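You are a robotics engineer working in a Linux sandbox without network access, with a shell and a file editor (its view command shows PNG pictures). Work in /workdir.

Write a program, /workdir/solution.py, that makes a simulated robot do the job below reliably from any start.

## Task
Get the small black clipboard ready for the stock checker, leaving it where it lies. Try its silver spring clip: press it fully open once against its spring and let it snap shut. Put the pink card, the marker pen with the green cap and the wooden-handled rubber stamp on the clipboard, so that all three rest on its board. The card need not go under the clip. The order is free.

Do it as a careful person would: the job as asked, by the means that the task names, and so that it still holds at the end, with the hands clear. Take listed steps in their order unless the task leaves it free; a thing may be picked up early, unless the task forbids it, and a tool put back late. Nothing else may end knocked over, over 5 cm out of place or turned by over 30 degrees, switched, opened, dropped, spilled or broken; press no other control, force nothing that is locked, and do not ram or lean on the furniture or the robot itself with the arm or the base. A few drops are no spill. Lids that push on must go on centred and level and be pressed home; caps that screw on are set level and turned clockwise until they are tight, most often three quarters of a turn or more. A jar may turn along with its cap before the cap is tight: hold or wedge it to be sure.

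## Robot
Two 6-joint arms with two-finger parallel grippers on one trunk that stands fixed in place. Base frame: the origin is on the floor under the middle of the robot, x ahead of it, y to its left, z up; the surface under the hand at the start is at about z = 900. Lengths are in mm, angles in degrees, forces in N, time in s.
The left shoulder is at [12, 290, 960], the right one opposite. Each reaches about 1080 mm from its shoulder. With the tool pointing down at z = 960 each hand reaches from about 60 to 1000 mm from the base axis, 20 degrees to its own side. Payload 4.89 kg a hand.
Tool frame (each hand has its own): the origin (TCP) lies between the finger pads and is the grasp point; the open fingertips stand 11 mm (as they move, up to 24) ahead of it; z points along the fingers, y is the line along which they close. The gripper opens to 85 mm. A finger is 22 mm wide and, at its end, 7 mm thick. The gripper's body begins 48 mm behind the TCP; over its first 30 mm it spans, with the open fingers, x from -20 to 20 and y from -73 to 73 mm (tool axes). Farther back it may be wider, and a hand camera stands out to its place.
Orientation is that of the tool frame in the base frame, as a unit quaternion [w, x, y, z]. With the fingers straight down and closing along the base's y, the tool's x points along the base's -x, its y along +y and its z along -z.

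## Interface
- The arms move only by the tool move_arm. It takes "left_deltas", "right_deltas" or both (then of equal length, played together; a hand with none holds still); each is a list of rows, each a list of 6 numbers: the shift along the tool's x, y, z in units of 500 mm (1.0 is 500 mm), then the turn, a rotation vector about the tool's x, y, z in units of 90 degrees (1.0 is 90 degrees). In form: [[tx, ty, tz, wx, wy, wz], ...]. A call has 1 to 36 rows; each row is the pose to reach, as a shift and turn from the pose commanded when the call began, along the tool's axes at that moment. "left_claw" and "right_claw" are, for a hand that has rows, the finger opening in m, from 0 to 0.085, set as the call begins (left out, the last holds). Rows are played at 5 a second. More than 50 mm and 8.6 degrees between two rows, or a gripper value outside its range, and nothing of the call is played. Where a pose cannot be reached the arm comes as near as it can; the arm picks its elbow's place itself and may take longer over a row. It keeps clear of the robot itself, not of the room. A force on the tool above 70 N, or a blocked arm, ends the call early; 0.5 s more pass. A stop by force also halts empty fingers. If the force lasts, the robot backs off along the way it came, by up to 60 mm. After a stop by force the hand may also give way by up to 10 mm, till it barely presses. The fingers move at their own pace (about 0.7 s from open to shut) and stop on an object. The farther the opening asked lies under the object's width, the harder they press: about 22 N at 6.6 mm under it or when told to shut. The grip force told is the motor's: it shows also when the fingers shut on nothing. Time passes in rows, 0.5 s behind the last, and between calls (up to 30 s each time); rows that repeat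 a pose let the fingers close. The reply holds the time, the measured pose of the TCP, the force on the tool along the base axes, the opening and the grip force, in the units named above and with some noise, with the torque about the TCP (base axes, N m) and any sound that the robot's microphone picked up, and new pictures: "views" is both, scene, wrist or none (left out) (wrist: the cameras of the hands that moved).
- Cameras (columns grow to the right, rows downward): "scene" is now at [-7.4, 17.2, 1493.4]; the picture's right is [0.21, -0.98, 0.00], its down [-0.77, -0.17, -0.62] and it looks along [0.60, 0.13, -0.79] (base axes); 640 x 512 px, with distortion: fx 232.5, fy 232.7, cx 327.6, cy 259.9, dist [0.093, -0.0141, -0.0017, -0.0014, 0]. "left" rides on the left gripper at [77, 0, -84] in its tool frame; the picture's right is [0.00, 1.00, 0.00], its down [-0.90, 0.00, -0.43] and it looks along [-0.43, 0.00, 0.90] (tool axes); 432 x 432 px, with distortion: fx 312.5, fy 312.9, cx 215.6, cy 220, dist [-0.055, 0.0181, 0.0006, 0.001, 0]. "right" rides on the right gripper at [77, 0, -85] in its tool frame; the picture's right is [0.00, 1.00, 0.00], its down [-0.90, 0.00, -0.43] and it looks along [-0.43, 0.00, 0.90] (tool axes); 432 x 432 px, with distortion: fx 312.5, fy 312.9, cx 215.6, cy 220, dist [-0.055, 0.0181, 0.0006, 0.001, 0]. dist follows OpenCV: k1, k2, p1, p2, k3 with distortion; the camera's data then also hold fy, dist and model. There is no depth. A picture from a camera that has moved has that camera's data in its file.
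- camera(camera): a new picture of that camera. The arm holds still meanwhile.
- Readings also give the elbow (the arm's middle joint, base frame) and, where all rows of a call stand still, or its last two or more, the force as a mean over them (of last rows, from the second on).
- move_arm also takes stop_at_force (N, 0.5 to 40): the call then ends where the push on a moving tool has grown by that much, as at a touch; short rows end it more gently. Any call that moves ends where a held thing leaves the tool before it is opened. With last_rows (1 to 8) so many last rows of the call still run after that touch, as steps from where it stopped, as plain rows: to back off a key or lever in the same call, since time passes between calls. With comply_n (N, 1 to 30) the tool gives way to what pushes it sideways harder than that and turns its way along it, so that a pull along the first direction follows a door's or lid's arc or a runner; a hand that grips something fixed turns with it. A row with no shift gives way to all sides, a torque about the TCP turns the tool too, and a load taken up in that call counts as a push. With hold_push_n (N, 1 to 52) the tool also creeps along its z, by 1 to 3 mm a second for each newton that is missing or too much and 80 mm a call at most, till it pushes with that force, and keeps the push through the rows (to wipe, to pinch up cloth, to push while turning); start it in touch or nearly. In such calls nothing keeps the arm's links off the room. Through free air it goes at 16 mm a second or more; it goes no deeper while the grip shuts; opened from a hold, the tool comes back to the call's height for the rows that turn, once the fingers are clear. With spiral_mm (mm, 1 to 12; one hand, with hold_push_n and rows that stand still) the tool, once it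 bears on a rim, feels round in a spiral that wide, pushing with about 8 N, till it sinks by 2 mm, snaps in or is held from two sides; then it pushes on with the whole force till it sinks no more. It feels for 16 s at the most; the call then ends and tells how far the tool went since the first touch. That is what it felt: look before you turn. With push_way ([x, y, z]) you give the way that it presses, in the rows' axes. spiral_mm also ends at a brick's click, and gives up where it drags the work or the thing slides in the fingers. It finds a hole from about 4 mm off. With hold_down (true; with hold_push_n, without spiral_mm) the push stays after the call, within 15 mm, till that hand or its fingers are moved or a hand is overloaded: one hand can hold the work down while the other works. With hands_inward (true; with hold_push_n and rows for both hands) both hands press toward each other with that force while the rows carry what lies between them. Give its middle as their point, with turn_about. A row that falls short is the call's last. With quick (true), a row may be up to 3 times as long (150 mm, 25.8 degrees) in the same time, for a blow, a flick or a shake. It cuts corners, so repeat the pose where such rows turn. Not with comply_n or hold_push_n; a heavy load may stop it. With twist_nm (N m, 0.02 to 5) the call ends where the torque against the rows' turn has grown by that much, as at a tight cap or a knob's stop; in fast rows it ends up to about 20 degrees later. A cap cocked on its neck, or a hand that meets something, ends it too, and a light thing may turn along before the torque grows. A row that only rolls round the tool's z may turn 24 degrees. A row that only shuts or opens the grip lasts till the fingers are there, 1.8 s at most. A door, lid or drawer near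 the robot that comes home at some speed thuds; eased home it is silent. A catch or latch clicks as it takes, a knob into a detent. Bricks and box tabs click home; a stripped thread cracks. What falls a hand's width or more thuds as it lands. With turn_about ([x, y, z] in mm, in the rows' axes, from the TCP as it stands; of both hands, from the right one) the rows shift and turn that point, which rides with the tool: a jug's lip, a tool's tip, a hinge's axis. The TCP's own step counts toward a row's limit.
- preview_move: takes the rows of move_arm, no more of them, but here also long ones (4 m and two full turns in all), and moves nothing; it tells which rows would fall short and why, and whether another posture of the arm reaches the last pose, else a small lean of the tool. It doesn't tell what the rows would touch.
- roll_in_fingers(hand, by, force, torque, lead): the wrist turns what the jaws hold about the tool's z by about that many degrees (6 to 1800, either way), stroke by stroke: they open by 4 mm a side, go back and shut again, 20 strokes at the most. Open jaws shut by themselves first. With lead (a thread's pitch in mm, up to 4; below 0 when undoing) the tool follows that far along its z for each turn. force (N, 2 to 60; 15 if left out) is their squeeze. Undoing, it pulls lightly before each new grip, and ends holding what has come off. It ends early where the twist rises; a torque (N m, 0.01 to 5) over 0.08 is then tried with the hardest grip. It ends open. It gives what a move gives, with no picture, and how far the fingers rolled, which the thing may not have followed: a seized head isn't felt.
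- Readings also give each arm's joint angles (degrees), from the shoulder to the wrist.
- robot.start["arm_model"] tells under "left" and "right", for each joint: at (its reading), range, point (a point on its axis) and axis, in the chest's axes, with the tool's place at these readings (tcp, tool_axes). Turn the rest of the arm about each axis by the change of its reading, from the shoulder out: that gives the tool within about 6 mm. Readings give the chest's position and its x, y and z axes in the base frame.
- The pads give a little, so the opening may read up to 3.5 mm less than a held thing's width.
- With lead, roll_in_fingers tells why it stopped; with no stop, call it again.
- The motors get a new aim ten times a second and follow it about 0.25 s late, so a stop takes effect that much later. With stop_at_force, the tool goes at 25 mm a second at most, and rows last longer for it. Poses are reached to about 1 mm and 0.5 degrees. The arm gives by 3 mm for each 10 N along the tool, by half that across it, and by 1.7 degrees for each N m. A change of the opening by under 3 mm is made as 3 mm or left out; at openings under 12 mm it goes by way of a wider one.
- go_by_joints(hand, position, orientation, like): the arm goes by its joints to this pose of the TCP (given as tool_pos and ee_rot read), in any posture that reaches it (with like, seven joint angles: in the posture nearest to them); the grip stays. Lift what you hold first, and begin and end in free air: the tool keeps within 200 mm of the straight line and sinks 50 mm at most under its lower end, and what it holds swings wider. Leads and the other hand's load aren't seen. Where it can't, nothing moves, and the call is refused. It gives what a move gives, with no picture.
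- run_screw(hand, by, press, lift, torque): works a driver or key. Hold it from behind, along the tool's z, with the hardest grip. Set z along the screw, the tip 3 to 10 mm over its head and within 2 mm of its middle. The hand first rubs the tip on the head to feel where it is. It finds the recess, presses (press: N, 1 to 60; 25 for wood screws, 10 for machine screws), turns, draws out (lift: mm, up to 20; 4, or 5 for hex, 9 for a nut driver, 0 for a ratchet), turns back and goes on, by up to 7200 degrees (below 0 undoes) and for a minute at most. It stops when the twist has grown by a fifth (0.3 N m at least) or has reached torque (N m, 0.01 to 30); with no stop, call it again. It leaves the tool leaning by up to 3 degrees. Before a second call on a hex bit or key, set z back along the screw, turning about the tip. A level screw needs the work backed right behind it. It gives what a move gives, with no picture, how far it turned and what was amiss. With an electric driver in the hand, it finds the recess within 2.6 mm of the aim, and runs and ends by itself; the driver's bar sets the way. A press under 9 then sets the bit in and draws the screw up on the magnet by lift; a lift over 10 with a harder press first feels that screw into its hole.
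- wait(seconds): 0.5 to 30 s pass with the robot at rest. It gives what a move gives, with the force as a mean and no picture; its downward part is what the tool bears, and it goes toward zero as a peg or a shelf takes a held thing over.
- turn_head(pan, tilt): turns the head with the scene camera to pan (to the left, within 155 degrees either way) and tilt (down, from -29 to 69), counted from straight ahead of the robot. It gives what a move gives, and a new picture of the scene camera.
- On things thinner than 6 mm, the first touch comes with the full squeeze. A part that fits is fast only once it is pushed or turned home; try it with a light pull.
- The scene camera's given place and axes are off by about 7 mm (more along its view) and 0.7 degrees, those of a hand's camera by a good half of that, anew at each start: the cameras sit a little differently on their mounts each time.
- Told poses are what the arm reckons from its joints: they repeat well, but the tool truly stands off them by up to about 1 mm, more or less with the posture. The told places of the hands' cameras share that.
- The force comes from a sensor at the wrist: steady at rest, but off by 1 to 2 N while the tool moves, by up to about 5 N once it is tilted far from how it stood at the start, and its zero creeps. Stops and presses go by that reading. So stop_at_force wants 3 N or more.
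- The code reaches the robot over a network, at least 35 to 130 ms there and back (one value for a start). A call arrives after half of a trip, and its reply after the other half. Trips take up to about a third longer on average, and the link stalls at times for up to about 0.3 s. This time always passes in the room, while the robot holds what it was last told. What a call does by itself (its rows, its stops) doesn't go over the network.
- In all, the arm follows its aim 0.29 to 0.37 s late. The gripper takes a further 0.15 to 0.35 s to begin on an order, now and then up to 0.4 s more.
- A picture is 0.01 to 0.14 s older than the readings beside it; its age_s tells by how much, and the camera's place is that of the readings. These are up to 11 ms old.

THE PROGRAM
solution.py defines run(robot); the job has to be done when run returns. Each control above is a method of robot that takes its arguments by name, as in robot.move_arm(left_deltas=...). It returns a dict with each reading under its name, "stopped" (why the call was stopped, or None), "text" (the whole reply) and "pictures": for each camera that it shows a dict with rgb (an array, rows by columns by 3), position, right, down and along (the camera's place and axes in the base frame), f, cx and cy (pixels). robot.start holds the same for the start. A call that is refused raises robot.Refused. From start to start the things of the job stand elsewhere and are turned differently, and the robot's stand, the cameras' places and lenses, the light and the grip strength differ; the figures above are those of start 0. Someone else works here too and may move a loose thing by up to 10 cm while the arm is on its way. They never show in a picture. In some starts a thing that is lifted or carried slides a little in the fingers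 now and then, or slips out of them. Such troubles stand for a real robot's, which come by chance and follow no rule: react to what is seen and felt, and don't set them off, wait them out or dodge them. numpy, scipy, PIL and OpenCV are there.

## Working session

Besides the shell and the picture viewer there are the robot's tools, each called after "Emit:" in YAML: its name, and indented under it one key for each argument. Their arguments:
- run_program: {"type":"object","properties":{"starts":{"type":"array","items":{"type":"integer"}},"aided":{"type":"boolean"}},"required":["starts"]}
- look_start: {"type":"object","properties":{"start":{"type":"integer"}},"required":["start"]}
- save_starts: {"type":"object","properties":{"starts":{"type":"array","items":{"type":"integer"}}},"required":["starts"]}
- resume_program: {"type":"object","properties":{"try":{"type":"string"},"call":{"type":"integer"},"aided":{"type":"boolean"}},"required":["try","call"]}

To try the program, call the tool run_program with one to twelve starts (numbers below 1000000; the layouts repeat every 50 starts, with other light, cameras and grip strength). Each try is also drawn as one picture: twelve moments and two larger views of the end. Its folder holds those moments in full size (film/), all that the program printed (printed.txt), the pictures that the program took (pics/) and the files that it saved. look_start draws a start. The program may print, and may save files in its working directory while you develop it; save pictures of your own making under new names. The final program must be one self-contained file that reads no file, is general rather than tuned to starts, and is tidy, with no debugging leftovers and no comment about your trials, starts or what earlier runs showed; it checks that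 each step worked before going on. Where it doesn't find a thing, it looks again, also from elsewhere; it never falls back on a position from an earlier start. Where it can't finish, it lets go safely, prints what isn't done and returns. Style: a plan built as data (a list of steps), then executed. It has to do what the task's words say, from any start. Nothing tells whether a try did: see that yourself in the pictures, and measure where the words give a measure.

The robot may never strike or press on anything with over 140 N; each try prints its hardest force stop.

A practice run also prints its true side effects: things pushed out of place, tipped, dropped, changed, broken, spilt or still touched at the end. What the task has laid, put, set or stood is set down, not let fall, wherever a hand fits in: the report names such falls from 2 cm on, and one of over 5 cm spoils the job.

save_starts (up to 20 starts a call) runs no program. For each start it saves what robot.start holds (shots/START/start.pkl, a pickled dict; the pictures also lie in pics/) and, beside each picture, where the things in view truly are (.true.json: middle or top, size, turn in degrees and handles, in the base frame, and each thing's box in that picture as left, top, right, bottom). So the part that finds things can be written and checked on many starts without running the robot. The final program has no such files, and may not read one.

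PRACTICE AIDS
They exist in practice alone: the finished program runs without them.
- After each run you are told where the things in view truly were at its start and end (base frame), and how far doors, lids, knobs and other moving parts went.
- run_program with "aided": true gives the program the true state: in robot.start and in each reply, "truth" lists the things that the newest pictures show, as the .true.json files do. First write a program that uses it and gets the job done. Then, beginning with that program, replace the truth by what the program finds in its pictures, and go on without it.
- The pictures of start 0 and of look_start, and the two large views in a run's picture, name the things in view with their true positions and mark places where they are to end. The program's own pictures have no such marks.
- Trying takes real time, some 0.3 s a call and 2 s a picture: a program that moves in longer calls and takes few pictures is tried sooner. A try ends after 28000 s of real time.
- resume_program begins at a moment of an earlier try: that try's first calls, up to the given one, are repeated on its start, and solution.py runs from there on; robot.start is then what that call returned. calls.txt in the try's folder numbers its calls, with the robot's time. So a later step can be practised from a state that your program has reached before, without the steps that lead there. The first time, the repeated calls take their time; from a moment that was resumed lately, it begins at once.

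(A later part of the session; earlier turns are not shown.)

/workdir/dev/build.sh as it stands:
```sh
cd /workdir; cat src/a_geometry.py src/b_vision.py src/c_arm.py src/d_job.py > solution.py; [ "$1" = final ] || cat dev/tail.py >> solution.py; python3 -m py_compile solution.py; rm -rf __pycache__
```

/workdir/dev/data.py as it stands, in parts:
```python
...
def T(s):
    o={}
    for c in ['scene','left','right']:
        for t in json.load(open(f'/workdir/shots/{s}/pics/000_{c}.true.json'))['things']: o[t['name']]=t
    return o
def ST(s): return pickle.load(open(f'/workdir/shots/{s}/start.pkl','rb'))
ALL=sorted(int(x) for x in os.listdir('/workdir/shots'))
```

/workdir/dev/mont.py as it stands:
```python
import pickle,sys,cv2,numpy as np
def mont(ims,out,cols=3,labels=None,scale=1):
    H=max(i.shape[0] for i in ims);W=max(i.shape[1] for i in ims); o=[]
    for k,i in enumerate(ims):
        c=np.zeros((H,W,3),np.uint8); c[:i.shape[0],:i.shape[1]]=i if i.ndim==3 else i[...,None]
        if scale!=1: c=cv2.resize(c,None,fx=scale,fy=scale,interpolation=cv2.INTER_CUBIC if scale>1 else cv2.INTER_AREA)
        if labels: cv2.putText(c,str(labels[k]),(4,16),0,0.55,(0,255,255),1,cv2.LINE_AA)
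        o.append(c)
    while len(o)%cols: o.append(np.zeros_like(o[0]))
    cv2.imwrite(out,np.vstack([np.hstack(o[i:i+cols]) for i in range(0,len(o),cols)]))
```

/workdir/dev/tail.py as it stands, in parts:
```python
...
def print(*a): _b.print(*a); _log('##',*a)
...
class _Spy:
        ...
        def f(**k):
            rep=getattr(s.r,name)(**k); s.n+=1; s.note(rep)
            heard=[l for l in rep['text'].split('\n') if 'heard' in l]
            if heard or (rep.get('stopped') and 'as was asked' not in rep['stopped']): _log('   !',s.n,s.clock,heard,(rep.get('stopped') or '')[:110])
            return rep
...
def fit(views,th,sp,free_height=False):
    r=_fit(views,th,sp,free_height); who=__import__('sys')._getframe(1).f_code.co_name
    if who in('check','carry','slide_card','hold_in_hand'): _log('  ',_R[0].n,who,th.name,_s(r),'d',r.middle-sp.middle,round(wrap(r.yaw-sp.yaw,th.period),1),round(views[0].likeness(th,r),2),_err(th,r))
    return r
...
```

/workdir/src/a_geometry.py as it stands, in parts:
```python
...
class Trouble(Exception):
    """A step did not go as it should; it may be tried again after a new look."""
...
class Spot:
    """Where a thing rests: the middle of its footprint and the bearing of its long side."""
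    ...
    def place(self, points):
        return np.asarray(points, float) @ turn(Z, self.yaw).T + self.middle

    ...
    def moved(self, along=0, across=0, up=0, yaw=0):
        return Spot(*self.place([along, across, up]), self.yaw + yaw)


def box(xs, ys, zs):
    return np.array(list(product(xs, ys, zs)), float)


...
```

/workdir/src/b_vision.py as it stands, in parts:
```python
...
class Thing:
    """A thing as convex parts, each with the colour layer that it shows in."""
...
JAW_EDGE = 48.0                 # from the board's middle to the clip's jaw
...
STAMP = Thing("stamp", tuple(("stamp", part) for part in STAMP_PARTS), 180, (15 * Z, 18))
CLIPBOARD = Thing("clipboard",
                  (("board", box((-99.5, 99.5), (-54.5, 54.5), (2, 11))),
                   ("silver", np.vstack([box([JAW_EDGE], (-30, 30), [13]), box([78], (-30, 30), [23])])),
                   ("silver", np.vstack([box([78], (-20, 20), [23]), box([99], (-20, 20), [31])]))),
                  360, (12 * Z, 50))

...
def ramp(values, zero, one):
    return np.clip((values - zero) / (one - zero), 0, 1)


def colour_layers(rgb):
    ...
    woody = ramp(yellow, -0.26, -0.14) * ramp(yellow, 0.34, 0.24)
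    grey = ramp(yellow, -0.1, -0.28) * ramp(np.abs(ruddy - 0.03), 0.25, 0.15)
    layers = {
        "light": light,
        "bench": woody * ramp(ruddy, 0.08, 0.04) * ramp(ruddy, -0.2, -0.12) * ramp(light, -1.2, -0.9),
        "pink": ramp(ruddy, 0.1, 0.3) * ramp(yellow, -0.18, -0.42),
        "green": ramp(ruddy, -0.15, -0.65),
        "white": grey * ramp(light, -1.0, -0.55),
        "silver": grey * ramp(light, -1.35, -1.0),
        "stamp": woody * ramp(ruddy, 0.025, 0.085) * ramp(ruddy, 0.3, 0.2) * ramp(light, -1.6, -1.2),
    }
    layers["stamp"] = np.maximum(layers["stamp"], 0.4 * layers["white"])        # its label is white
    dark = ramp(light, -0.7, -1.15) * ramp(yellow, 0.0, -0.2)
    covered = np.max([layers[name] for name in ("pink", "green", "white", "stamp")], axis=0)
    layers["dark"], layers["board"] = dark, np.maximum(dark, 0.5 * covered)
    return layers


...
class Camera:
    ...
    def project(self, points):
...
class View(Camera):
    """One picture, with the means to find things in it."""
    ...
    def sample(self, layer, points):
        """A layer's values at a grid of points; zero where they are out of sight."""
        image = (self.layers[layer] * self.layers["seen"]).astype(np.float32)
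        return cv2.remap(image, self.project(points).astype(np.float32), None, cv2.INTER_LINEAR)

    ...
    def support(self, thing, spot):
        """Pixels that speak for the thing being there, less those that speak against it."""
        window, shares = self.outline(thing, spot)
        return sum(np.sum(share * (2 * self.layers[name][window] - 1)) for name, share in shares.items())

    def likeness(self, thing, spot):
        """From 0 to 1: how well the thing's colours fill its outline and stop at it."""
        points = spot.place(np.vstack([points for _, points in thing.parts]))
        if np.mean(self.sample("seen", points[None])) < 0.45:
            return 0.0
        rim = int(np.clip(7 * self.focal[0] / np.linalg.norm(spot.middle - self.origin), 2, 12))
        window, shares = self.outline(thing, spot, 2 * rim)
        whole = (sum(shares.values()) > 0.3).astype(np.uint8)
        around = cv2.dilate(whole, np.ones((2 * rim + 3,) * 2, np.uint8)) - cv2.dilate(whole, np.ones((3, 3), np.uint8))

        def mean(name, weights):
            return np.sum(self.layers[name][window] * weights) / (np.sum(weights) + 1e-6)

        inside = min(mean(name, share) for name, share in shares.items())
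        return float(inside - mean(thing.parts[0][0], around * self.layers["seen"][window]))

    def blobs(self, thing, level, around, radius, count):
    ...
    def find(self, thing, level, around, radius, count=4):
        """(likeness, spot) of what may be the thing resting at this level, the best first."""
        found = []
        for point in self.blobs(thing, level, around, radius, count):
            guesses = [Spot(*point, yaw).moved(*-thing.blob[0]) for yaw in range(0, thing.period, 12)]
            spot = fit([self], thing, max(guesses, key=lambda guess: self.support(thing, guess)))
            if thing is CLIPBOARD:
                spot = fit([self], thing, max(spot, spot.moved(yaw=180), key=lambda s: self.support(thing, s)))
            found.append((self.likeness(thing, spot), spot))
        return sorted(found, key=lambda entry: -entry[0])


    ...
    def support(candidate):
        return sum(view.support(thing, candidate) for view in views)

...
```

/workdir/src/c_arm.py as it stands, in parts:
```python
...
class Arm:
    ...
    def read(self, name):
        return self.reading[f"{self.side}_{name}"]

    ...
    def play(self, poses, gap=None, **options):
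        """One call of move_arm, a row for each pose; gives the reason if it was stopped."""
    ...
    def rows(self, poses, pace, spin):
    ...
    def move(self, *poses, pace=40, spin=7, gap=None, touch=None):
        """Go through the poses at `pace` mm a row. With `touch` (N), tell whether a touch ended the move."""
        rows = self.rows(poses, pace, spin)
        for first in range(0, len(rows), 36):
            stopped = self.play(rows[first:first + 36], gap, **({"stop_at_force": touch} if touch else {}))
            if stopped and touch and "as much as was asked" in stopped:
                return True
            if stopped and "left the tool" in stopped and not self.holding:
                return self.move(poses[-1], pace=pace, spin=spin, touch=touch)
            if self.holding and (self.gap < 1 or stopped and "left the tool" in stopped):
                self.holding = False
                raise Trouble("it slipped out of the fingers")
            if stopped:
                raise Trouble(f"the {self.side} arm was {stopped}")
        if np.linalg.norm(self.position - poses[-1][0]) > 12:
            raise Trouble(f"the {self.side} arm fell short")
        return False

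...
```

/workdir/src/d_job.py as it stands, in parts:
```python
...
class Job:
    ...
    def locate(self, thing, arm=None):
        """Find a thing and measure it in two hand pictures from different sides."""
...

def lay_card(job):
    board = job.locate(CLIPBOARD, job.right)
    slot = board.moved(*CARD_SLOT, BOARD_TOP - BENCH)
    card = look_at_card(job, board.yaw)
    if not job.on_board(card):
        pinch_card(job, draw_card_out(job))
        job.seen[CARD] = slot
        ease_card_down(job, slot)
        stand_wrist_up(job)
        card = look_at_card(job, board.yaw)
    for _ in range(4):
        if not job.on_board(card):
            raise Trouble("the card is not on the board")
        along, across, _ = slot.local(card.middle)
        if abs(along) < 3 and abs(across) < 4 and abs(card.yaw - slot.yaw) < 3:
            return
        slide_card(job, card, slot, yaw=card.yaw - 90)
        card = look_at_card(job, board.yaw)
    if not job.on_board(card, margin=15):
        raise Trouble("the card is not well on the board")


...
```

Emit:
run_program:
  starts: [0]
  aided: true

```text
start 0: the program crashed; ended at 243 s after 135 calls; force stops 0; side effects: fragile roll was pushed out of place; label box was pushed out of place; label box is still touched; check card is still touched; picture: runs/011_start0/film.png
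truly, at the start (base frame, mm): small clipboard clip middle [859.0, -241.0, 920.0], turned to -0.0 degrees (shut 0.0, open 25.0); index card middle [556.0, -154.0, 901.0], turned 157.0 degrees; small clipboard middle [785.0, -225.0, 909.0], turned -102.0 degrees; marker pen middle [630.0, 277.0, 908.0], turned 0.0 degrees; rubber stamp middle [728.0, 375.0, 939.0], turned 73.0 degrees; sachet middle [564.0, 136.0, 908.0]; white label roll middle [743.0, -369.0, 958.0], turned -90.0 degrees; white label roll middle [707.0, -453.0, 958.0], turned -90.0 degrees; sachet middle [594.0, 26.0, 908.0]; low open carton middle [730.0, -412.0, 952.0], turned -107.0 degrees; marker cap middle [630.0, 222.0, 910.0], turned 0.0 degrees; label roll middle [688.0, 60.0, 937.0], turned -80.0 degrees; label roll middle [765.0, -105.0, 929.0], turned -70.0 degrees; handwritten note middle [555.0, -615.0, 900.0], its own corners [[520.0, -541.0, 901.0], [493.0, -668.0, 900.0], [590.0, -689.0, 900.0], [617.0, -562.0, 900.0]], 100% lying open; label roll middle [778.0, 5.0, 929.0], turned -20.0 degrees
truly, at the end (base frame, mm): small clipboard clip middle [859.0, -241.0, 920.0], turned to -0.0 degrees (shut 0.0, open 25.0); index card middle [736.0, -140.0, 933.0], turned -102.0 degrees; small clipboard middle [785.0, -225.0, 909.0], turned -102.0 degrees; marker pen middle [630.0, 277.0, 908.0], turned 0.0 degrees; rubber stamp middle [728.0, 375.0, 939.0], turned 73.0 degrees; label roll middle [833.0, -69.0, 929.0], turned -83.0 degrees; white label roll middle [818.0, -408.0, 958.0], turned -109.0 degrees; label roll middle [782.0, 19.0, 929.0], turned -13.0 degrees; low open carton middle [792.0, -445.0, 952.0], turned -126.0 degrees; label roll middle [688.0, 60.0, 937.0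], turned -80.0 degrees; sachet middle [594.0, 26.0, 908.0]; white label roll middle [756.0, -476.0, 958.0], turned -109.0 degrees; wad of clear bags middle [912.0, 8.0, 963.0]; small open carton middle [1015.0, -315.0, 950.0], turned -99.0 degrees; clear bag of clips middle [1052.0, -108.0, 950.0]; cardboard pick box middle [1056.0, -107.0, 1061.0], turned -99.0 degrees
truly, parts that move: small clipboard clip turns from 0 (shut) to 25 (open) degrees: -0 at the start, -0 to -0 on the way, -0 at the end
ast):
  File "solution.py", line 943, in perform
    step.action(job, *step.arguments)
    ~~~~~~~~~~~^^^^^^^^^^^^^^^^^^^^^^
  File "solution.py", line 760, in lay_card
    ease_card_down(job, slot)
    ~~~~~~~~~~~~~~^^^^^^^^^^^
  File "solution.py", line 744, in ease_card_down
    arm.move((over_bench, attitude(bearing(arm.axes[:, 2]), 68, 90)), far_end_at(-110, 18), far_end_at(0, 18),
    ~~~~~~~~^^^^^^^^^^^^^^^^^^^^^^^^^^^^^^^^^^^^^^^^^^^^^^^^^^^^^^^^^^^^^^^^^^^^^^^^^^^^^^^^^^^^^^^^^^^^^^^^^^
             pace=15, spin=4)
             ^^^^^^^^^^^^^^^^
  File "solution.py", line 383, in move
    stopped = self.play(rows[first:first + 36], gap, **({"stop_at_force": touch} if touch else {}))
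  File "solution.py", line 366, in play
    self.reading = self.robot.move_arm(**options)
                   ~~~~~~~~~~~~~~~~~~~^^^^^^^^^^^
  File "solution.py", line 974, in f
    rep=getattr(s.r,name)(**k); s.n+=1; s.note(rep)
           ~~~~~~~~~~~~^^
Refused: row 1 steps farther than a row can; nothing moved

During handling of the above exception, another exception occurred:

Traceback (most recent call last):
  File "solution.py", line 1026, in run
    try: _run(_R[0])
         ~~~~^^^^^^^
  File "solution.py", line 953, in run
    undone = [step.name for step in PLAN if not perform(job, step)]
                                                ~~~~~~~^^^^^^^^^^^
  File "solution.py", line 1022, in perform
    _log(_R[0].n,_R[0].clock,step.name); return _perform(job,step)
                                                ~~~~~~~~^^^^^^^^^^
  File "solution.py", line 947, in perform
    job.let_go()
    ~~~~~~~~~~^^
  File "solution.py", line 564, in let_go
    arm.shift(-45 * heading(bearing(arm.axes[:, 2])), pace=10)
    ~~~~~~~~~^^^^^^^^^^^^^^^^^^^^^^^^^^^^^^^^^^^^^^^^^^^^^^^^^
  File "solution.py", line 398, in shift
    return self.move((self.position + offset, self.axes), **options)
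           ~~~~~~~~~^^^^^^^^^^^^^^^^^^^^^^^^^^^^^^^^^^^^^^^^^^^^^^^^
  File "solution.py", line 394, in move
    raise Trouble(f"the {self.side} arm fell short")
<run_path>.Trouble: the right arm fell short
```

```bash
cd /workdir; d=$(ls -d runs/* | tail -1); cat $d/log.txt
```

```text
0 0.0 find the bench's edge
   edge (425.0,-149.8,900.0,-0.5)
   edge (444.0,-150.1,900.0,-1.0)
5 8.9 learn the left camera
   11 measure marker (630.5,271.8,900.0,90.0) [0.85, 0.81] err(0.5,2.0,0.0,0.0)
   calib [0.22, -0.37, -1.08, 0.2, -0.25, -0.06, -0.67, 1.43, 0.02] n 26 max res 3.2
21 30.1 learn the right camera
   27 measure card (556.3,-154.0,900.0,-23.2) [0.98, 0.98] err(0.3,0.0,0.0,-0.2)
   calib [0.76, -0.61, -0.46, 0.04, 0.01, -0.03, -1.05, 0.01, 0.0] n 26 max res 0.8
37 50.9 try the clip
   43 measure clipboard (788.9,-225.8,900.0,167.5) [0.75, 0.56] err(3.9,-0.8,0.0,179.5)
## try the clip: the clip's lever is not where it was seen
     49 grip 14 [ 692.9 -204.3  945.7] 14.1 0.1
   54 measure clipboard (788.4,-225.8,900.0,167.5) [0.75, 0.58] err(3.4,-0.8,0.0,179.5)
## try the clip: the clip's lever is not where it was seen
     60 grip 14 [ 691.8 -204.6  945.2] 14.1 0.1
   65 measure clipboard (788.3,-225.8,900.0,167.8) [0.75, 0.59] err(3.3,-0.8,0.0,179.8)
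## try the clip: the clip's lever is not where it was seen
     71 grip 14 [ 691.7 -204.7  945.8] 14.1 0.1
72 133.9 lay the card on the board
   76 measure clipboard (788.5,-225.9,900.0,167.5) [0.76, 0.57] err(3.5,-0.9,0.0,179.5)
   80 measure card (555.3,-153.7,900.0,-23.2) [0.98, 0.98] err(-0.7,0.3,0.0,-0.2)
   free [ 524.  -151.5  900. ] [ 524.  -151.5  900. ]
   86 measure card (555.4,-153.7,900.0,-23.2) [0.98, 0.98] err(-0.6,0.3,0.0,-0.2)
   88 slide_card card (563.3,-227.0,900.0,-21.2) d [  7.9 -73.3   0. ] 2.0 0.99 err(-1.7,9.0,0.0,-0.2)
   95 measure card (566.1,-248.5,900.0,-21.2) [0.98, 0.98] err(-0.9,0.5,0.0,-0.2)
   97 slide_card card (566.2,-248.9,900.0,-21.0) d [ 0.1 -0.4  0. ] 0.2 0.99 err(-0.8,0.1,0.0,0.0)
     press 7 [ 566.1 -248.6  922.9] [-2.0, 0.6, 14.5]
   ! 103 184.4 [] stopped in row 3 (right hand): the held thing left the tool; the commanded pose is now the measured one
   109 measure card (524.0,-152.5,900.0,-1.0) [0.99, 0.98] err(-1.0,0.5,0.0,0.0)
   111 slide_card card (524.2,-153.0,900.0,-1.0) d [ 0.2 -0.5  0. ] 0.0 1.0 err(-0.8,-0.0,0.0,0.0)
     press 7 [ 546.2 -153.3  923. ] [-2.2, -0.2, 15.5]
   ! 116 205.4 [] stopped in row 3 (right hand): the held thing left the tool; the commanded pose is now the measured one
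   122 measure card (468.0,-149.8,900.0,-1.5) [0.99, 0.98] err(-2.0,0.2,0.0,-0.5)
     127 grip 0 [ 404.5 -147.9  901.4] 2.2 16.4
## lay the card on the board: row 1 steps farther than a row can; nothing moved
     133 grip 16 [ 723.3 -196.   975.2] 15.9 0.1
Traceback (most recent call last):
  File "solution.py", line 943, in perform
    step.action(job, *step.arguments)
    ~~~~~~~~~~~^^^^^^^^^^^^^^^^^^^^^^
  File "solution.py", line 760, in lay_card
    ease_card_down(job, slot)
    ~~~~~~~~~~~~~~^^^^^^^^^^^
  File "solution.py", line 744, in ease_card_down
    arm.move((over_bench, attitude(bearing(arm.axes[:, 2]), 68, 90)), far_end_at(-110, 18), far_end_at(0, 18),
    ~~~~~~~~^^^^^^^^^^^^^^^^^^^^^^^^^^^^^^^^^^^^^^^^^^^^^^^^^^^^^^^^^^^^^^^^^^^^^^^^^^^^^^^^^^^^^^^^^^^^^^^^^^
  File "solution.py", line 383, in move
    stopped = self.play(rows[first:first + 36], gap, **({"stop_at_force": touch} if touch else {}))
  File "solution.py", line 366, in play
    self.reading = self.robot.move_arm(**options)
                   ~~~~~~~~~~~~~~~~~~~^^^^^^^^^^^
  File "solution.py", line 974, in f
    rep=getattr(s.r,name)(**k); s.n+=1; s.note(rep)
Refused: row 1 steps farther than a row can; nothing moved

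During handling of the above exception, another exception occurred:

Traceback (most recent call last):
  File "solution.py", line 1026, in run
    try: _run(_R[0])
         ~~~~^^^^^^^
  File "solution.py", line 953, in run
    undone = [step.name for step in PLAN if not perform(job, step)]
                                                ~~~~~~~^^^^^^^^^^^
  File "solution.py", line 1022, in perform
    _log(_R[0].n,_R[0].clock,step.name); return _perform(job,step)
                                                ~~~~~~~~^^^^^^^^^^
  File "solution.py", line 947, in perform
    job.let_go()
    ~~~~~~~~~~^^
  File "solution.py", line 564, in let_go
    arm.shift(-45 * heading(bearing(arm.axes[:, 2])), pace=10)
    ~~~~~~~~~^^^^^^^^^^^^^^^^^^^^^^^^^^^^^^^^^^^^^^^^^^^^^^^^^
  File "solution.py", line 398, in shift
    return self.move((self.position + offset, self.axes), **options)
           ~~~~~~~~~^^^^^^^^^^^^^^^^^^^^^^^^^^^^^^^^^^^^^^^^^^^^^^^^
  File "solution.py", line 394, in move
    raise Trouble(f"the {self.side} arm fell short")
<run_path>.Trouble: the right arm fell short
```

View /workdir/runs/011_start0/film.png

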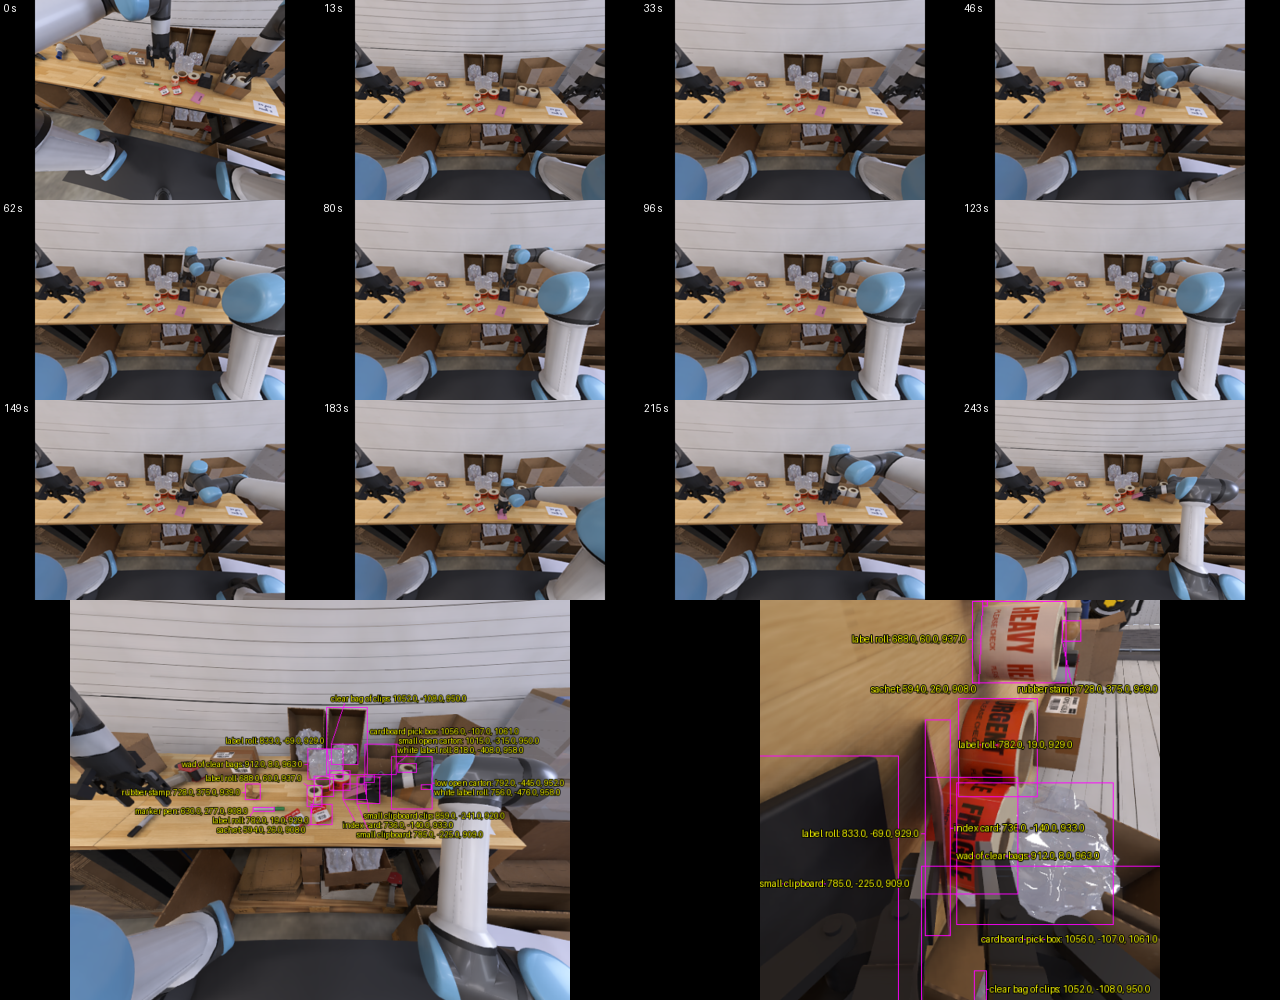

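```bash
cd /workdir; tail -22 runs/011_start0/calls.txt | cut -c1-260; ls runs/011_start0 runs/011_start0/pics | head -80
```

```text
113 198.5 s move_arm
114 199.8 s move_arm
115 204.4 s move_arm
116 205.4 s move_arm
117 206.7 s move_arm
118 208.5 s move_arm
119 211.2 s move_arm
120 211.2 s camera
121 213.7 s move_arm
122 213.7 s camera
123 215.2 s move_arm
124 220.5 s go_by_joints
125 223.2 s move_arm
126 226.4 s move_arm
127 228.6 s move_arm
128 230.1 s move_arm
129 236.3 s move_arm
130 237.4 s wait
131 238.4 s wait
132 239.2 s move_arm
133 241.5 s move_arm
134 242.5 s move_arm
runs/011_start0:
calls.txt
film
film.png
log.txt
pics
printed.txt
solution.py

runs/011_start0/pics:
000_left.json
000_left.png
000_right.json
000_right.png
000_scene.json
000_scene.png
003_scene.json
003_scene.png
005_right.json
005_right.png
008_scene.json
008_scene.png
010_left.json
010_left.png
013_left.json
013_left.png
015_left.json
015_left.png
017_left.json
017_left.png
020_left.json
020_left.png
022_left.json
022_left.png
024_left.json
024_left.png
027_scene.json
027_scene.png
029_right.json
029_right.png
032_right.json
032_right.png
034_right.json
034_right.png
036_right.json
036_right.png
039_right.json
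039_right.png
041_right.json
041_right.png
043_right.json
043_right.png
046_scene.json
046_scene.png
048_right.json
048_right.png
051_right.json
051_right.png
064_right.json
064_right.png
066_right.json
066_right.png
078_right.json
078_right.png
080_right.json
080_right.png
092_right.json
092_right.png
094_right.json
094_right.png
096_right.json
096_right.png
099_right.json
099_right.png
101_right.json
101_right.png
103_right.json
103_right.png
105_right.json
105_right.png
```

```bash
cd /workdir; cat > dev/lay.py <<'E'
import sys,json,glob; sys.path.insert(0,'/workdir/dev')
import numpy as np, cv2
from mont import mont
ns={}
exec(open('/workdir/src/a_geometry.py').read()+open('/workdir/src/b_vision.py').read(),ns)
globals().update(ns)
def shot(f):
    j=json.load(open(f[:-4]+'.json')); j=j.get('camera',j)
    j=dict(j); j['rgb']=cv2.imread(f)[...,::-1].copy()
    if 'fx' in j and 'f' not in j: j['f']=j['fx']
    return j
def run(n): return glob.glob(f'/workdir/runs/{n:03d}_*')[0]
def draw(v,th,sp,col=(0,255,0),im=None,s=2):
    if im is None: im=cv2.resize(v.shot['rgb'][...,::-1],None,fx=s,fy=s,interpolation=cv2.INTER_CUBIC)
    for _,p in th.parts:
        h=cv2.convexHull(np.round((v.project(sp.place(p))+.5)*s).astype(np.int32)); cv2.polylines(im,[h],True,col,1,cv2.LINE_AA)
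    return im
E
cat runs/011_start0/pics/048_right.json; python3 - <<'E'
import sys; sys.path.insert(0,'/workdir/dev')
from lay import *
ims=[]
for n in ('048','051'):
    v=View(shot(run(11)+f'/pics/{n}_right.png'))
    t=Spot(785,-225,900,-12); w=Spot(788.9,-225.8,900,167.5)
    print(v.support(CLIPBOARD,t),v.support(CLIPBOARD,w),v.likeness(CLIPBOARD,t),v.likeness(CLIPBOARD,w))
    ims+=[draw(v,CLIPBOARD,t,s=1)]+[cv2.cvtColor((v.layers[k]*255).astype(np.uint8),cv2.COLOR_GRAY2BGR) for k in ('board','silver')]
mont(ims,'/workdir/view/a.png',3,['']*6,1)
E
```

```text
{"position": [741.1, -251.4, 1155.5], "right": [-0.4261, 0.9047, 0.0001], "down": [0.848, 0.3994, 0.3482], "along": [0.315, 0.1485, -0.9375], "f": 312.5, "cx": 215.6, "cy": 220.0, "fy": 312.9, "dist": [-0.055, 0.0181, 0.0006, 0.001, 0], "model": "radial", "age_s": 0.025}23689.098 23836.467 0.7720270156860352 0.7509414553642273
11865.859 15154.047 0.6027898788452148 0.565486490726471
```

View /workdir/view/a.png

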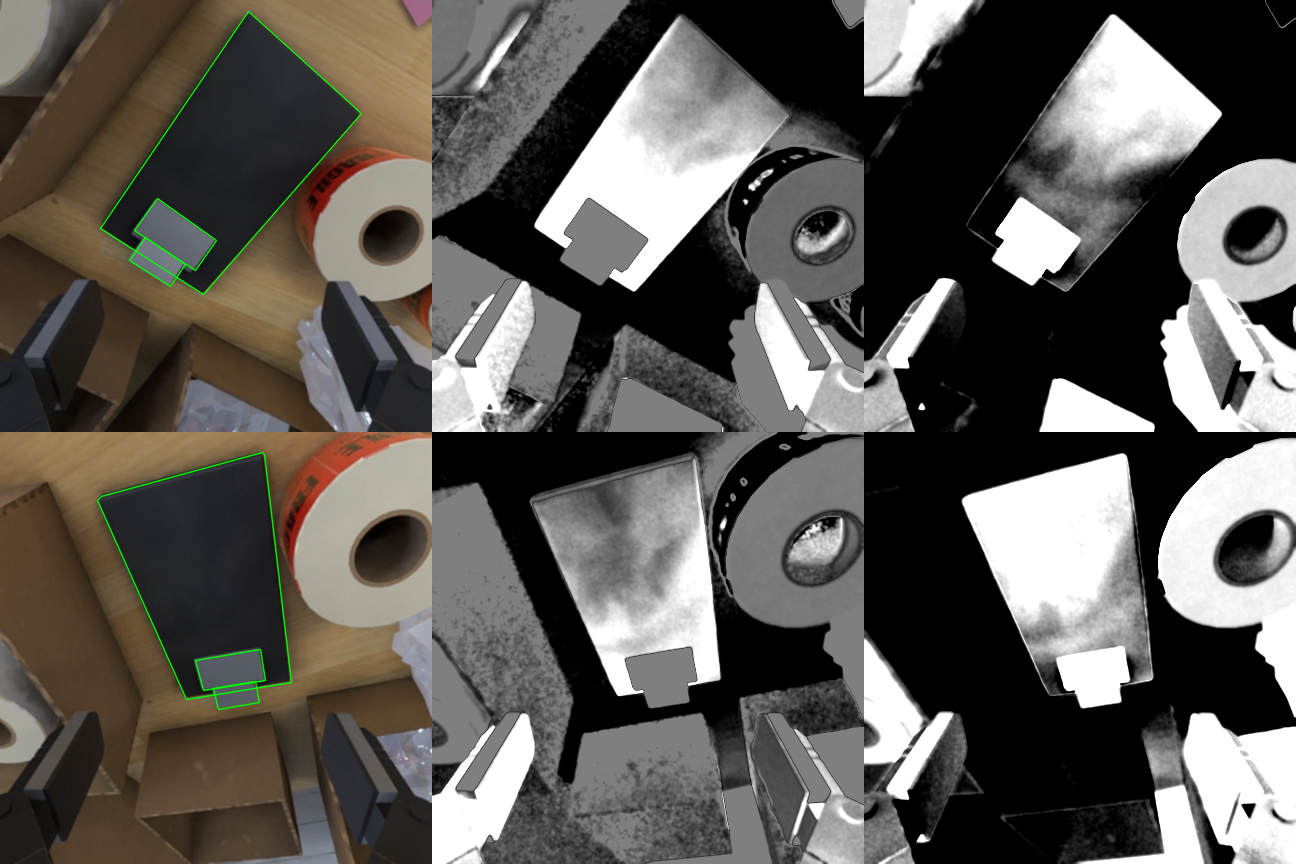

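```bash
cd /workdir; cat dev/data.py; cat dev/t1.py; python3 - <<'E'
import sys; sys.path.insert(0,'/workdir/dev')
from lay import *
from data import *
for s in ALL[::2]:
    st=ST(s); t=T(s)
    c=t['small clipboard']; sp=Spot(c['centre'][0],c['centre'][1],900,c['yaw']+90)
    out=[]
    for cam in ('right','scene'):
        v=View(st['pictures'][cam])
        sp2=fit([v],CLIPBOARD,sp)
        def L(us,vs,z): 
            p=sp2.place(np.array([[[u,w,z] for u in us for w in vs]],float)); return np.round(np.percentile(v.sample('light',p),[10,50,90]),2)
        out+=[L(range(-90,40,6),range(-45,46,6),12),L(range(54,76,3),range(-22,23,4),18)]
    print(s,*out)
E
```

```text
import json,pickle,os
def T(s):
    o={}
    for c in ['scene','left','right']:
        for t in json.load(open(f'/workdir/shots/{s}/pics/000_{c}.true.json'))['things']: o[t['name']]=t
    return o
def ST(s): return pickle.load(open(f'/workdir/shots/{s}/start.pkl','rb'))
ALL=sorted(int(x) for x in os.listdir('/workdir/shots'))
import sys,time; sys.path.insert(0,'dev')
exec(open('src/a_geometry.py').read()+open('src/b_vision.py').read())
from data import *
np.set_printoptions(precision=2,suppress=True,linewidth=170)
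def true_spot(t,th):
    if th is CARD: c=t['index card']; return Spot(*c['centre'][:2],900,c['yaw'])
    if th is STAMP: c=t['rubber stamp']; return Spot(*c['centre'][:2],900,c['yaw'])
    if th is CLIPBOARD: c=t['small clipboard']; return Spot(*c['centre'][:2],900,c['yaw']+90)
    c=t['marker pen']['centre']; return Spot(c[0],c[1]-7.3,900,90)
if __name__=='__main__':
  R={}
  for s in ALL:
    st=ST(s);t=T(s)
    for cam in sys.argv[1:]:
        hid=[]
        if cam!='scene': hid=[p@attitude(0).T+st[cam+'_tool_pos'] for p in gripper_parts(85)]
        v=View(st['pictures'][cam],hidden=hid)
        for th in (CARD,MARKER,STAMP,CLIPBOARD):
            ts=true_spot(t,th); t0=time.time()
            f=v.find(th,900,np.array([750,0,900.]),600,8 if cam=='scene' else 4); dt=time.time()-t0
            vis=np.mean(v.sample('seen',ts.place(np.vstack([p for _,p in th.parts]))[None]))
            good=[(q,sp) for q,sp in f if apart(sp.middle,ts.middle)<35]; bad=[(q,sp) for q,sp in f if apart(sp.middle,ts.middle)>=35]
            r=R.setdefault((cam,th.name),dict(e=[],miss=[],bad=[],t=[])); r['t'].append(dt)
            if bad: r['bad'].append((round(bad[0][0],2),s,int(bad[0][1].x),int(bad[0][1].y)))
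            if vis>.8:
                if good: q,sp=good[0]; r['e'].append([q,sp.x-ts.x,sp.y-ts.y,wrap(sp.yaw-ts.yaw,th.period),s])
                else: r['miss'].append(s)
  for k,r in R.items():
    print(k,'n',len(r['e']),'miss',r['miss'],'t %.2f'%np.mean(r['t']),'worst false',sorted(r['bad'])[::-1][:4])
    if r['e']:
        e=np.array(r['e']); print('    mean',e.mean(0)[:4],'sd',e.std(0)[:4],'maxabs',abs(e).max(0)[1:4],'low q',[(round(float(a[0]),2),int(a[4])) for a in e[np.argsort(e[:,0])[:5]]])
0 [-1.61 -1.54 -1.46] [-0.48 -0.47 -0.46] [-1.65 -1.58 -1.51] [-0.53 -0.51 -0.49]
2 [-1.78 -1.63 -1.47] [-0.68 -0.67 -0.65] [-1.66 -1.57 -1.5 ] [-0.55 -0.54 -0.52]
4 [-1.66 -1.54 -1.47] [-0.49 -0.48 -0.46] [-1.65 -1.56 -1.48] [-0.53 -0.51 -0.49]
6 [-1.72 -1.62 -1.55] [-0.57 -0.54 -0.52] [-1.87 -1.79 -1.7 ] [-0.72 -0.68 -0.67]
8 [-1.63 -1.53 -1.42] [-0.52 -0.52 -0.51] [-1.63 -1.55 -1.49] [-0.52 -0.5  -0.49]
10 [-1.77 -1.6  -1.43] [-0.63 -0.62 -0.61] [-1.69 -1.59 -1.46] [-0.6  -0.58 -0.56]
12 [-1.51 -1.36 -1.23] [-0.61 -0.52 -0.51] [-1.52 -1.44 -1.32] [-0.55 -0.54 -0.53]
14 [-1.7  -1.56 -1.42] [-0.6  -0.59 -0.58] [-1.71 -1.63 -1.53] [-0.65 -0.64 -0.63]
16 [-1.81 -1.64 -1.45] [-0.69 -0.68 -0.67] [-1.83 -1.7  -1.53] [-0.7  -0.68 -0.66]
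18 [-1.7  -1.6  -1.45] [-0.65 -0.62 -0.61] [-1.66 -1.58 -1.49] [-0.57 -0.55 -0.53]
20 [-1.74 -1.57 -1.42] [-0.62 -0.6  -0.58] [-1.75 -1.64 -1.5 ] [-0.6  -0.59 -0.58]
22 [-1.78 -1.66 -1.53] [-0.57 -0.54 -0.52] [-1.75 -1.68 -1.56] [-0.58 -0.57 -0.56]
24 [-1.78 -1.69 -1.6 ] [-0.56 -0.55 -0.53] [-1.81 -1.71 -1.64] [-0.62 -0.6  -0.59]
26 [-1.64 -1.54 -1.46] [-0.53 -0.52 -0.51] [-1.65 -1.56 -1.5 ] [-0.55 -0.54 -0.53]
28 [-1.69 -1.57 -1.51] [-0.56 -0.55 -0.54] [-1.67 -1.55 -1.48] [-0.52 -0.5  -0.48]
50 [-1.75 -1.6  -1.43] [-0.61 -0.59 -0.56] [-1.8  -1.68 -1.56] [-0.64 -0.63 -0.61]
52 [-1.72 -1.61 -1.48] [-0.54 -0.52 -0.52] [-1.75 -1.66 -1.58] [-0.62 -0.6  -0.59]
54 [-2.09 -1.99 -1.88] [-0.94 -0.92 -0.89] [-1.91 -1.85 -1.76] [-0.79 -0.77 -0.76]
56 [-1.73 -1.63 -1.5 ] [-0.62 -0.6  -0.58] [-1.68 -1.61 -1.55] [-0.54 -0.51 -0.5 ]
58 [-2.18 -1.48 -1.43] [-1.52 -1.49 -1.45] [-1.58 -1.46 -1.4 ] [-0.52 -0.49 -0.48]
60 [-1.68 -1.53 -1.37] [-0.61 -0.6  -0.6 ] [-1.79 -1.67 -1.52] [-0.68 -0.64 -0.62]
62 [-1.81 -1.69 -1.56] [-0.69 -0.68 -0.67] [-1.79 -1.7  -1.59] [-0.64 -0.62 -0.61]
64 [-1.75 -1.64 -1.47] [-0.62 -0.61 -0.61] [-1.72 -1.65 -1.55] [-0.6  -0.58 -0.57]
66 [-1.64 -1.55 -1.46] [-0.46 -0.45 -0.44] [-1.76 -1.64 -1.53] [-0.61 -0.58 -0.56]
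68 [-1.83 -1.68 -1.48] [-0.64 -0.62 -0.61] [-1.81 -1.7  -1.57] [-0.67 -0.64 -0.62]
```

```bash
cd /workdir; python3 - <<'E'
p='src/a_geometry.py'; s=open(p).read()
s=s.replace('''CLIPBOARD = Thing("clipboard",
                  (("board", box((-99.5, 99.5), (-54.5, 54.5), (2, 11))),
                   ("silver", np.vstack([box([JAW_EDGE], (-30, 30), [13]), box([78], (-30, 30), [23])])),
                   ("silver", np.vstack([box([78], (-20, 20), [23]), box([99], (-20, 20), [31])]))),
                  360, (12 * Z, 50))''','''CLIPBOARD = Thing("clipboard", (("board", box((-99.5, 99.5), (-54.5, 54.5), (2, 11))),
                                ("board", np.vstack([box([78], (-20, 20), [23]), box([99], (-20, 20), [31])]))),
                  360, (12 * Z, 50))''')
open(p,'w').write(s)
print('CLIPBOARD = Thing' in s)
p='src/b_vision.py'; s=open(p).read()
s=s.replace('''CLIPBOARD = Thing("clipboard",
                  (("board", box((-99.5, 99.5), (-54.5, 54.5), (2, 11))),
                   ("silver", np.vstack([box([JAW_EDGE], (-30, 30), [13]), box([78], (-30, 30), [23])])),
                   ("silver", np.vstack([box([78], (-20, 20), [23]), box([99], (-20, 20), [31])]))),
                  360, (12 * Z, 50))''','''CLIPBOARD = Thing("clipboard", (("board", box((-99.5, 99.5), (-54.5, 54.5), (2, 11))),
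                                ("board", np.vstack([box([78], (-20, 20), [23]), box([99], (-20, 20), [31])]))),
                  360, (12 * Z, 50))''')
s=s.replace('''        "silver": grey * ramp(light, -1.35, -1.0),
''','''        "grey": grey,
''')
s=s.replace('''    dark = ramp(light, -0.7, -1.15) * ramp(yellow, 0.0, -0.2)
    covered = np.max([layers[name] for name in ("pink", "green", "white", "stamp")], axis=0)
''','''    dark = ramp(light, -0.45, -0.85) * ramp(yellow, -0.02, -0.25)
    covered = np.max([layers[name] for name in ("pink", "green", "grey", "stamp")], axis=0)
''')
s=s.replace('''            if thing is CLIPBOARD:
                spot = fit([self], thing, max(spot, spot.moved(yaw=180), key=lambda s: self.support(thing, s)))
            found.append((self.likeness(thing, spot), spot))
''','''            if thing is CLIPBOARD:
                spot = fit([self], thing, max(spot, spot.moved(yaw=180), key=self.clip_likeness))
            found.append((self.likeness(thing, spot), spot))
''')
s=s.replace('''        return float(inside - mean(thing.parts[0][0], around * self.layers["seen"][window]))
''','''        likeness = float(inside - mean(thing.parts[0][0], around * self.layers["seen"][window]))
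        return min(likeness, 1.5 * self.clip_likeness(spot)) if thing is CLIPBOARD else likeness

    def clip_likeness(self, board):
        """How far the clip's place is grey and brighter than the board beside it."""
        clip = board.place(box(range(54, 75, 4), range(-21, 22, 6), [18]))[None]
        beside = board.place(box(range(60, 91, 5), (-46, -42, 42, 46), [12]))[None]
        contrast = np.median(self.sample("light", clip)) - np.percentile(self.sample("light", beside), 30)
        return float(contrast * np.mean(self.sample("grey", clip)))
''')
open(p,'w').write(s)
E
grep -n "CLIPBOARD = " -A3 src/*.py
python3 - <<'E'
import sys; sys.path.insert(0,'/workdir/dev')
from lay import *
ims=[]
vs=[]
for n in ('048','051'):
    v=View(shot(run(11)+f'/pics/{n}_right.png')); vs.append(v)
    t=Spot(785,-225,900,-12); w=Spot(788.9,-225.8,900,167.5)
    print(v.clip_likeness(t),v.clip_likeness(w),v.find(CLIPBOARD,900,t.middle,220))
print(fit(vs,CLIPBOARD,t))
E
python3 dev/t1.py right scene 2>&1 | grep -A1 clipboard
```

```text
False
src/b_vision.py:27:CLIPBOARD = Thing("clipboard", (("board", box((-99.5, 99.5), (-54.5, 54.5), (2, 11))),
src/b_vision.py-28-                                ("board", np.vstack([box([78], (-20, 20), [23]), box([99], (-20, 20), [31])]))),
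src/b_vision.py-29-                  360, (12 * Z, 50))
src/b_vision.py-30-
1.3360334634780884 0.04121428728103638 [(0.8810511827468872, Spot(x=np.float64(785.6590405585063), y=np.float64(-225.86394841436805), z=np.float64(900.0), yaw=np.float64(-12.5)))]
1.1857951879501343 0.09661281108856201 [(0.8710907101631165, Spot(x=np.float64(785.0309140872137), y=np.float64(-225.21704263994343), z=np.float64(900.0), yaw=np.float64(-12.25)))]
Spot(x=np.float64(785.141043953178), y=np.float64(-225.53891974229126), z=np.float64(900.0), yaw=np.float64(-12.5))
('right', 'clipboard') n 25 miss [] t 0.16 worst false [(0.35, 8, 430, -286), (0.31, 9, 433, -356), (0.3, 66, 376, -306), (0.3, 25, 698, -403)]
    mean [ 0.74 -0.5   1.27 -0.29] sd [0.05 4.37 3.29 0.56] maxabs [8.97 8.   1.25] low q [(0.61, 2), (0.64, 18), (0.68, 8), (0.68, 24), (0.7, 60)]
--
('scene', 'clipboard') n 48 miss [1, 53] t 0.43 worst false [(0.64, 53, 871, -230), (0.37, 62, 283, -395), (0.35, 7, 321, -381), (0.34, 69, 322, -371)]
    mean [ 0.61  5.81  0.18 -1.05] sd [ 0.05 11.82  9.05  1.95] maxabs [33.79 23.5  11.5 ] low q [(0.45, 61), (0.48, 26), (0.49, 21), (0.5, 12), (0.52, 66)]
```

```bash
cd /workdir; python3 - <<'E'
p='src/c_arm.py'; s=open(p).read()
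s=s.replace('''            stopped = self.play(rows[first:first + 36], gap, **({"stop_at_force": touch} if touch else {}))
''','''            batch = rows[first:first + 36]
            stopped = self.play(batch, gap, **({"stop_at_force": touch} if touch else {}))
''')
s=s.replace('''        if np.linalg.norm(self.position - poses[-1][0]) > 12:
            raise Trouble(f"the {self.side} arm fell short")
''','''            if np.linalg.norm(self.position - batch[-1][0]) > 10:
                raise Trouble(f"the {self.side} arm fell short")
''')
open(p,'w').write(s)
p='src/d_job.py'; s=open(p).read()
s=s.replace('''def lay_card(job):
    board = job.locate(CLIPBOARD, job.right)
''','''def lay_card(job):
    board = job.locate(CLIPBOARD, job.right)
    if abs(board.yaw) > 45:
        raise Trouble("the board's open end does not face the robot")
''')
open(p,'w').write(s)
E
sh dev/build.sh
```

```text
(no output)
```

Emit:
run_program:
  starts: [0]
  aided: true

```text
start 0: the program ran to its end; ended at 609 s after 377 calls; force stops 0; side effects: none; picture: runs/012_start0/film.png
truly, at the start (base frame, mm): small clipboard clip middle [859.0, -241.0, 920.0], turned to -0.0 degrees (shut 0.0, open 25.0); index card middle [556.0, -154.0, 901.0], turned 157.0 degrees; small clipboard middle [785.0, -225.0, 909.0], turned -102.0 degrees; marker pen middle [630.0, 277.0, 908.0], turned 0.0 degrees; rubber stamp middle [728.0, 375.0, 939.0], turned 73.0 degrees; sachet middle [564.0, 136.0, 908.0]; white label roll middle [743.0, -369.0, 958.0], turned -90.0 degrees; white label roll middle [707.0, -453.0, 958.0], turned -90.0 degrees; sachet middle [594.0, 26.0, 908.0]; low open carton middle [730.0, -412.0, 952.0], turned -107.0 degrees; marker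 cap middle [630.0, 222.0, 910.0], turned 0.0 degrees; label roll middle [688.0, 60.0, 937.0], turned -80.0 degrees; label roll middle [765.0, -105.0, 929.0], turned -70.0 degrees; handwritten note middle [555.0, -615.0, 900.0], its own corners [[520.0, -541.0, 901.0], [493.0, -668.0, 900.0], [590.0, -689.0, 900.0], [617.0, -562.0, 900.0]], 100% lying open; label roll middle [778.0, 5.0, 929.0], turned -20.0 degrees
truly, at the end (base frame, mm): small clipboard clip middle [858.0, -241.0, 920.0], turned to -0.0 degrees (shut 0.0, open 25.0); index card middle [733.0, -233.0, 913.0], turned 168.0 degrees; small clipboard middle [784.0, -225.0, 909.0], turned -102.0 degrees; marker pen middle [769.0, -187.0, 920.0], turned -102.0 degrees; rubber stamp middle [545.0, -301.0, 939.0], turned 18.0 degrees; handwritten note middle [555.0, -615.0, 900.0], its own corners [[520.0, -541.0, 901.0], [493.0, -668.0, 900.0], [590.0, -689.0, 900.0], [617.0, -562.0, 900.0]], 100% lying open; white label roll middle [707.0, -453.0, 958.0], turned -90.0 degrees; marker cap middle [502.0, 750.0, 910.0], turned -90.0 degrees; low open carton middle [730.0, -412.0, 952.0], turned -107.0 degrees; marker pen middle [557.0, 750.0, 908.0], turned -90.0 degrees; white label roll middle [743.0, -369.0, 958.0], turned -90.0 degrees
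truly, parts that move: small clipboard clip turns from 0 (shut) to 25 (open) degrees: -0 at the start, -0 to 25 on the way, -0 at the end; tape gun pressure roller turns from 0 (shut) to 360 (open) degrees: -0 at the start, -0 to -0 on the way, -0 at the end
bring the stamp over: it slipped out of the fingers
put the stamp on the board: the right hand cannot look there
put the stamp on the board: the right hand cannot look there
put the stamp on the board: the right hand cannot look there
put the stamp on the board: the right hand cannot look there
put the stamp on the board: the right hand cannot look there
Not done: put the stamp on the board
```

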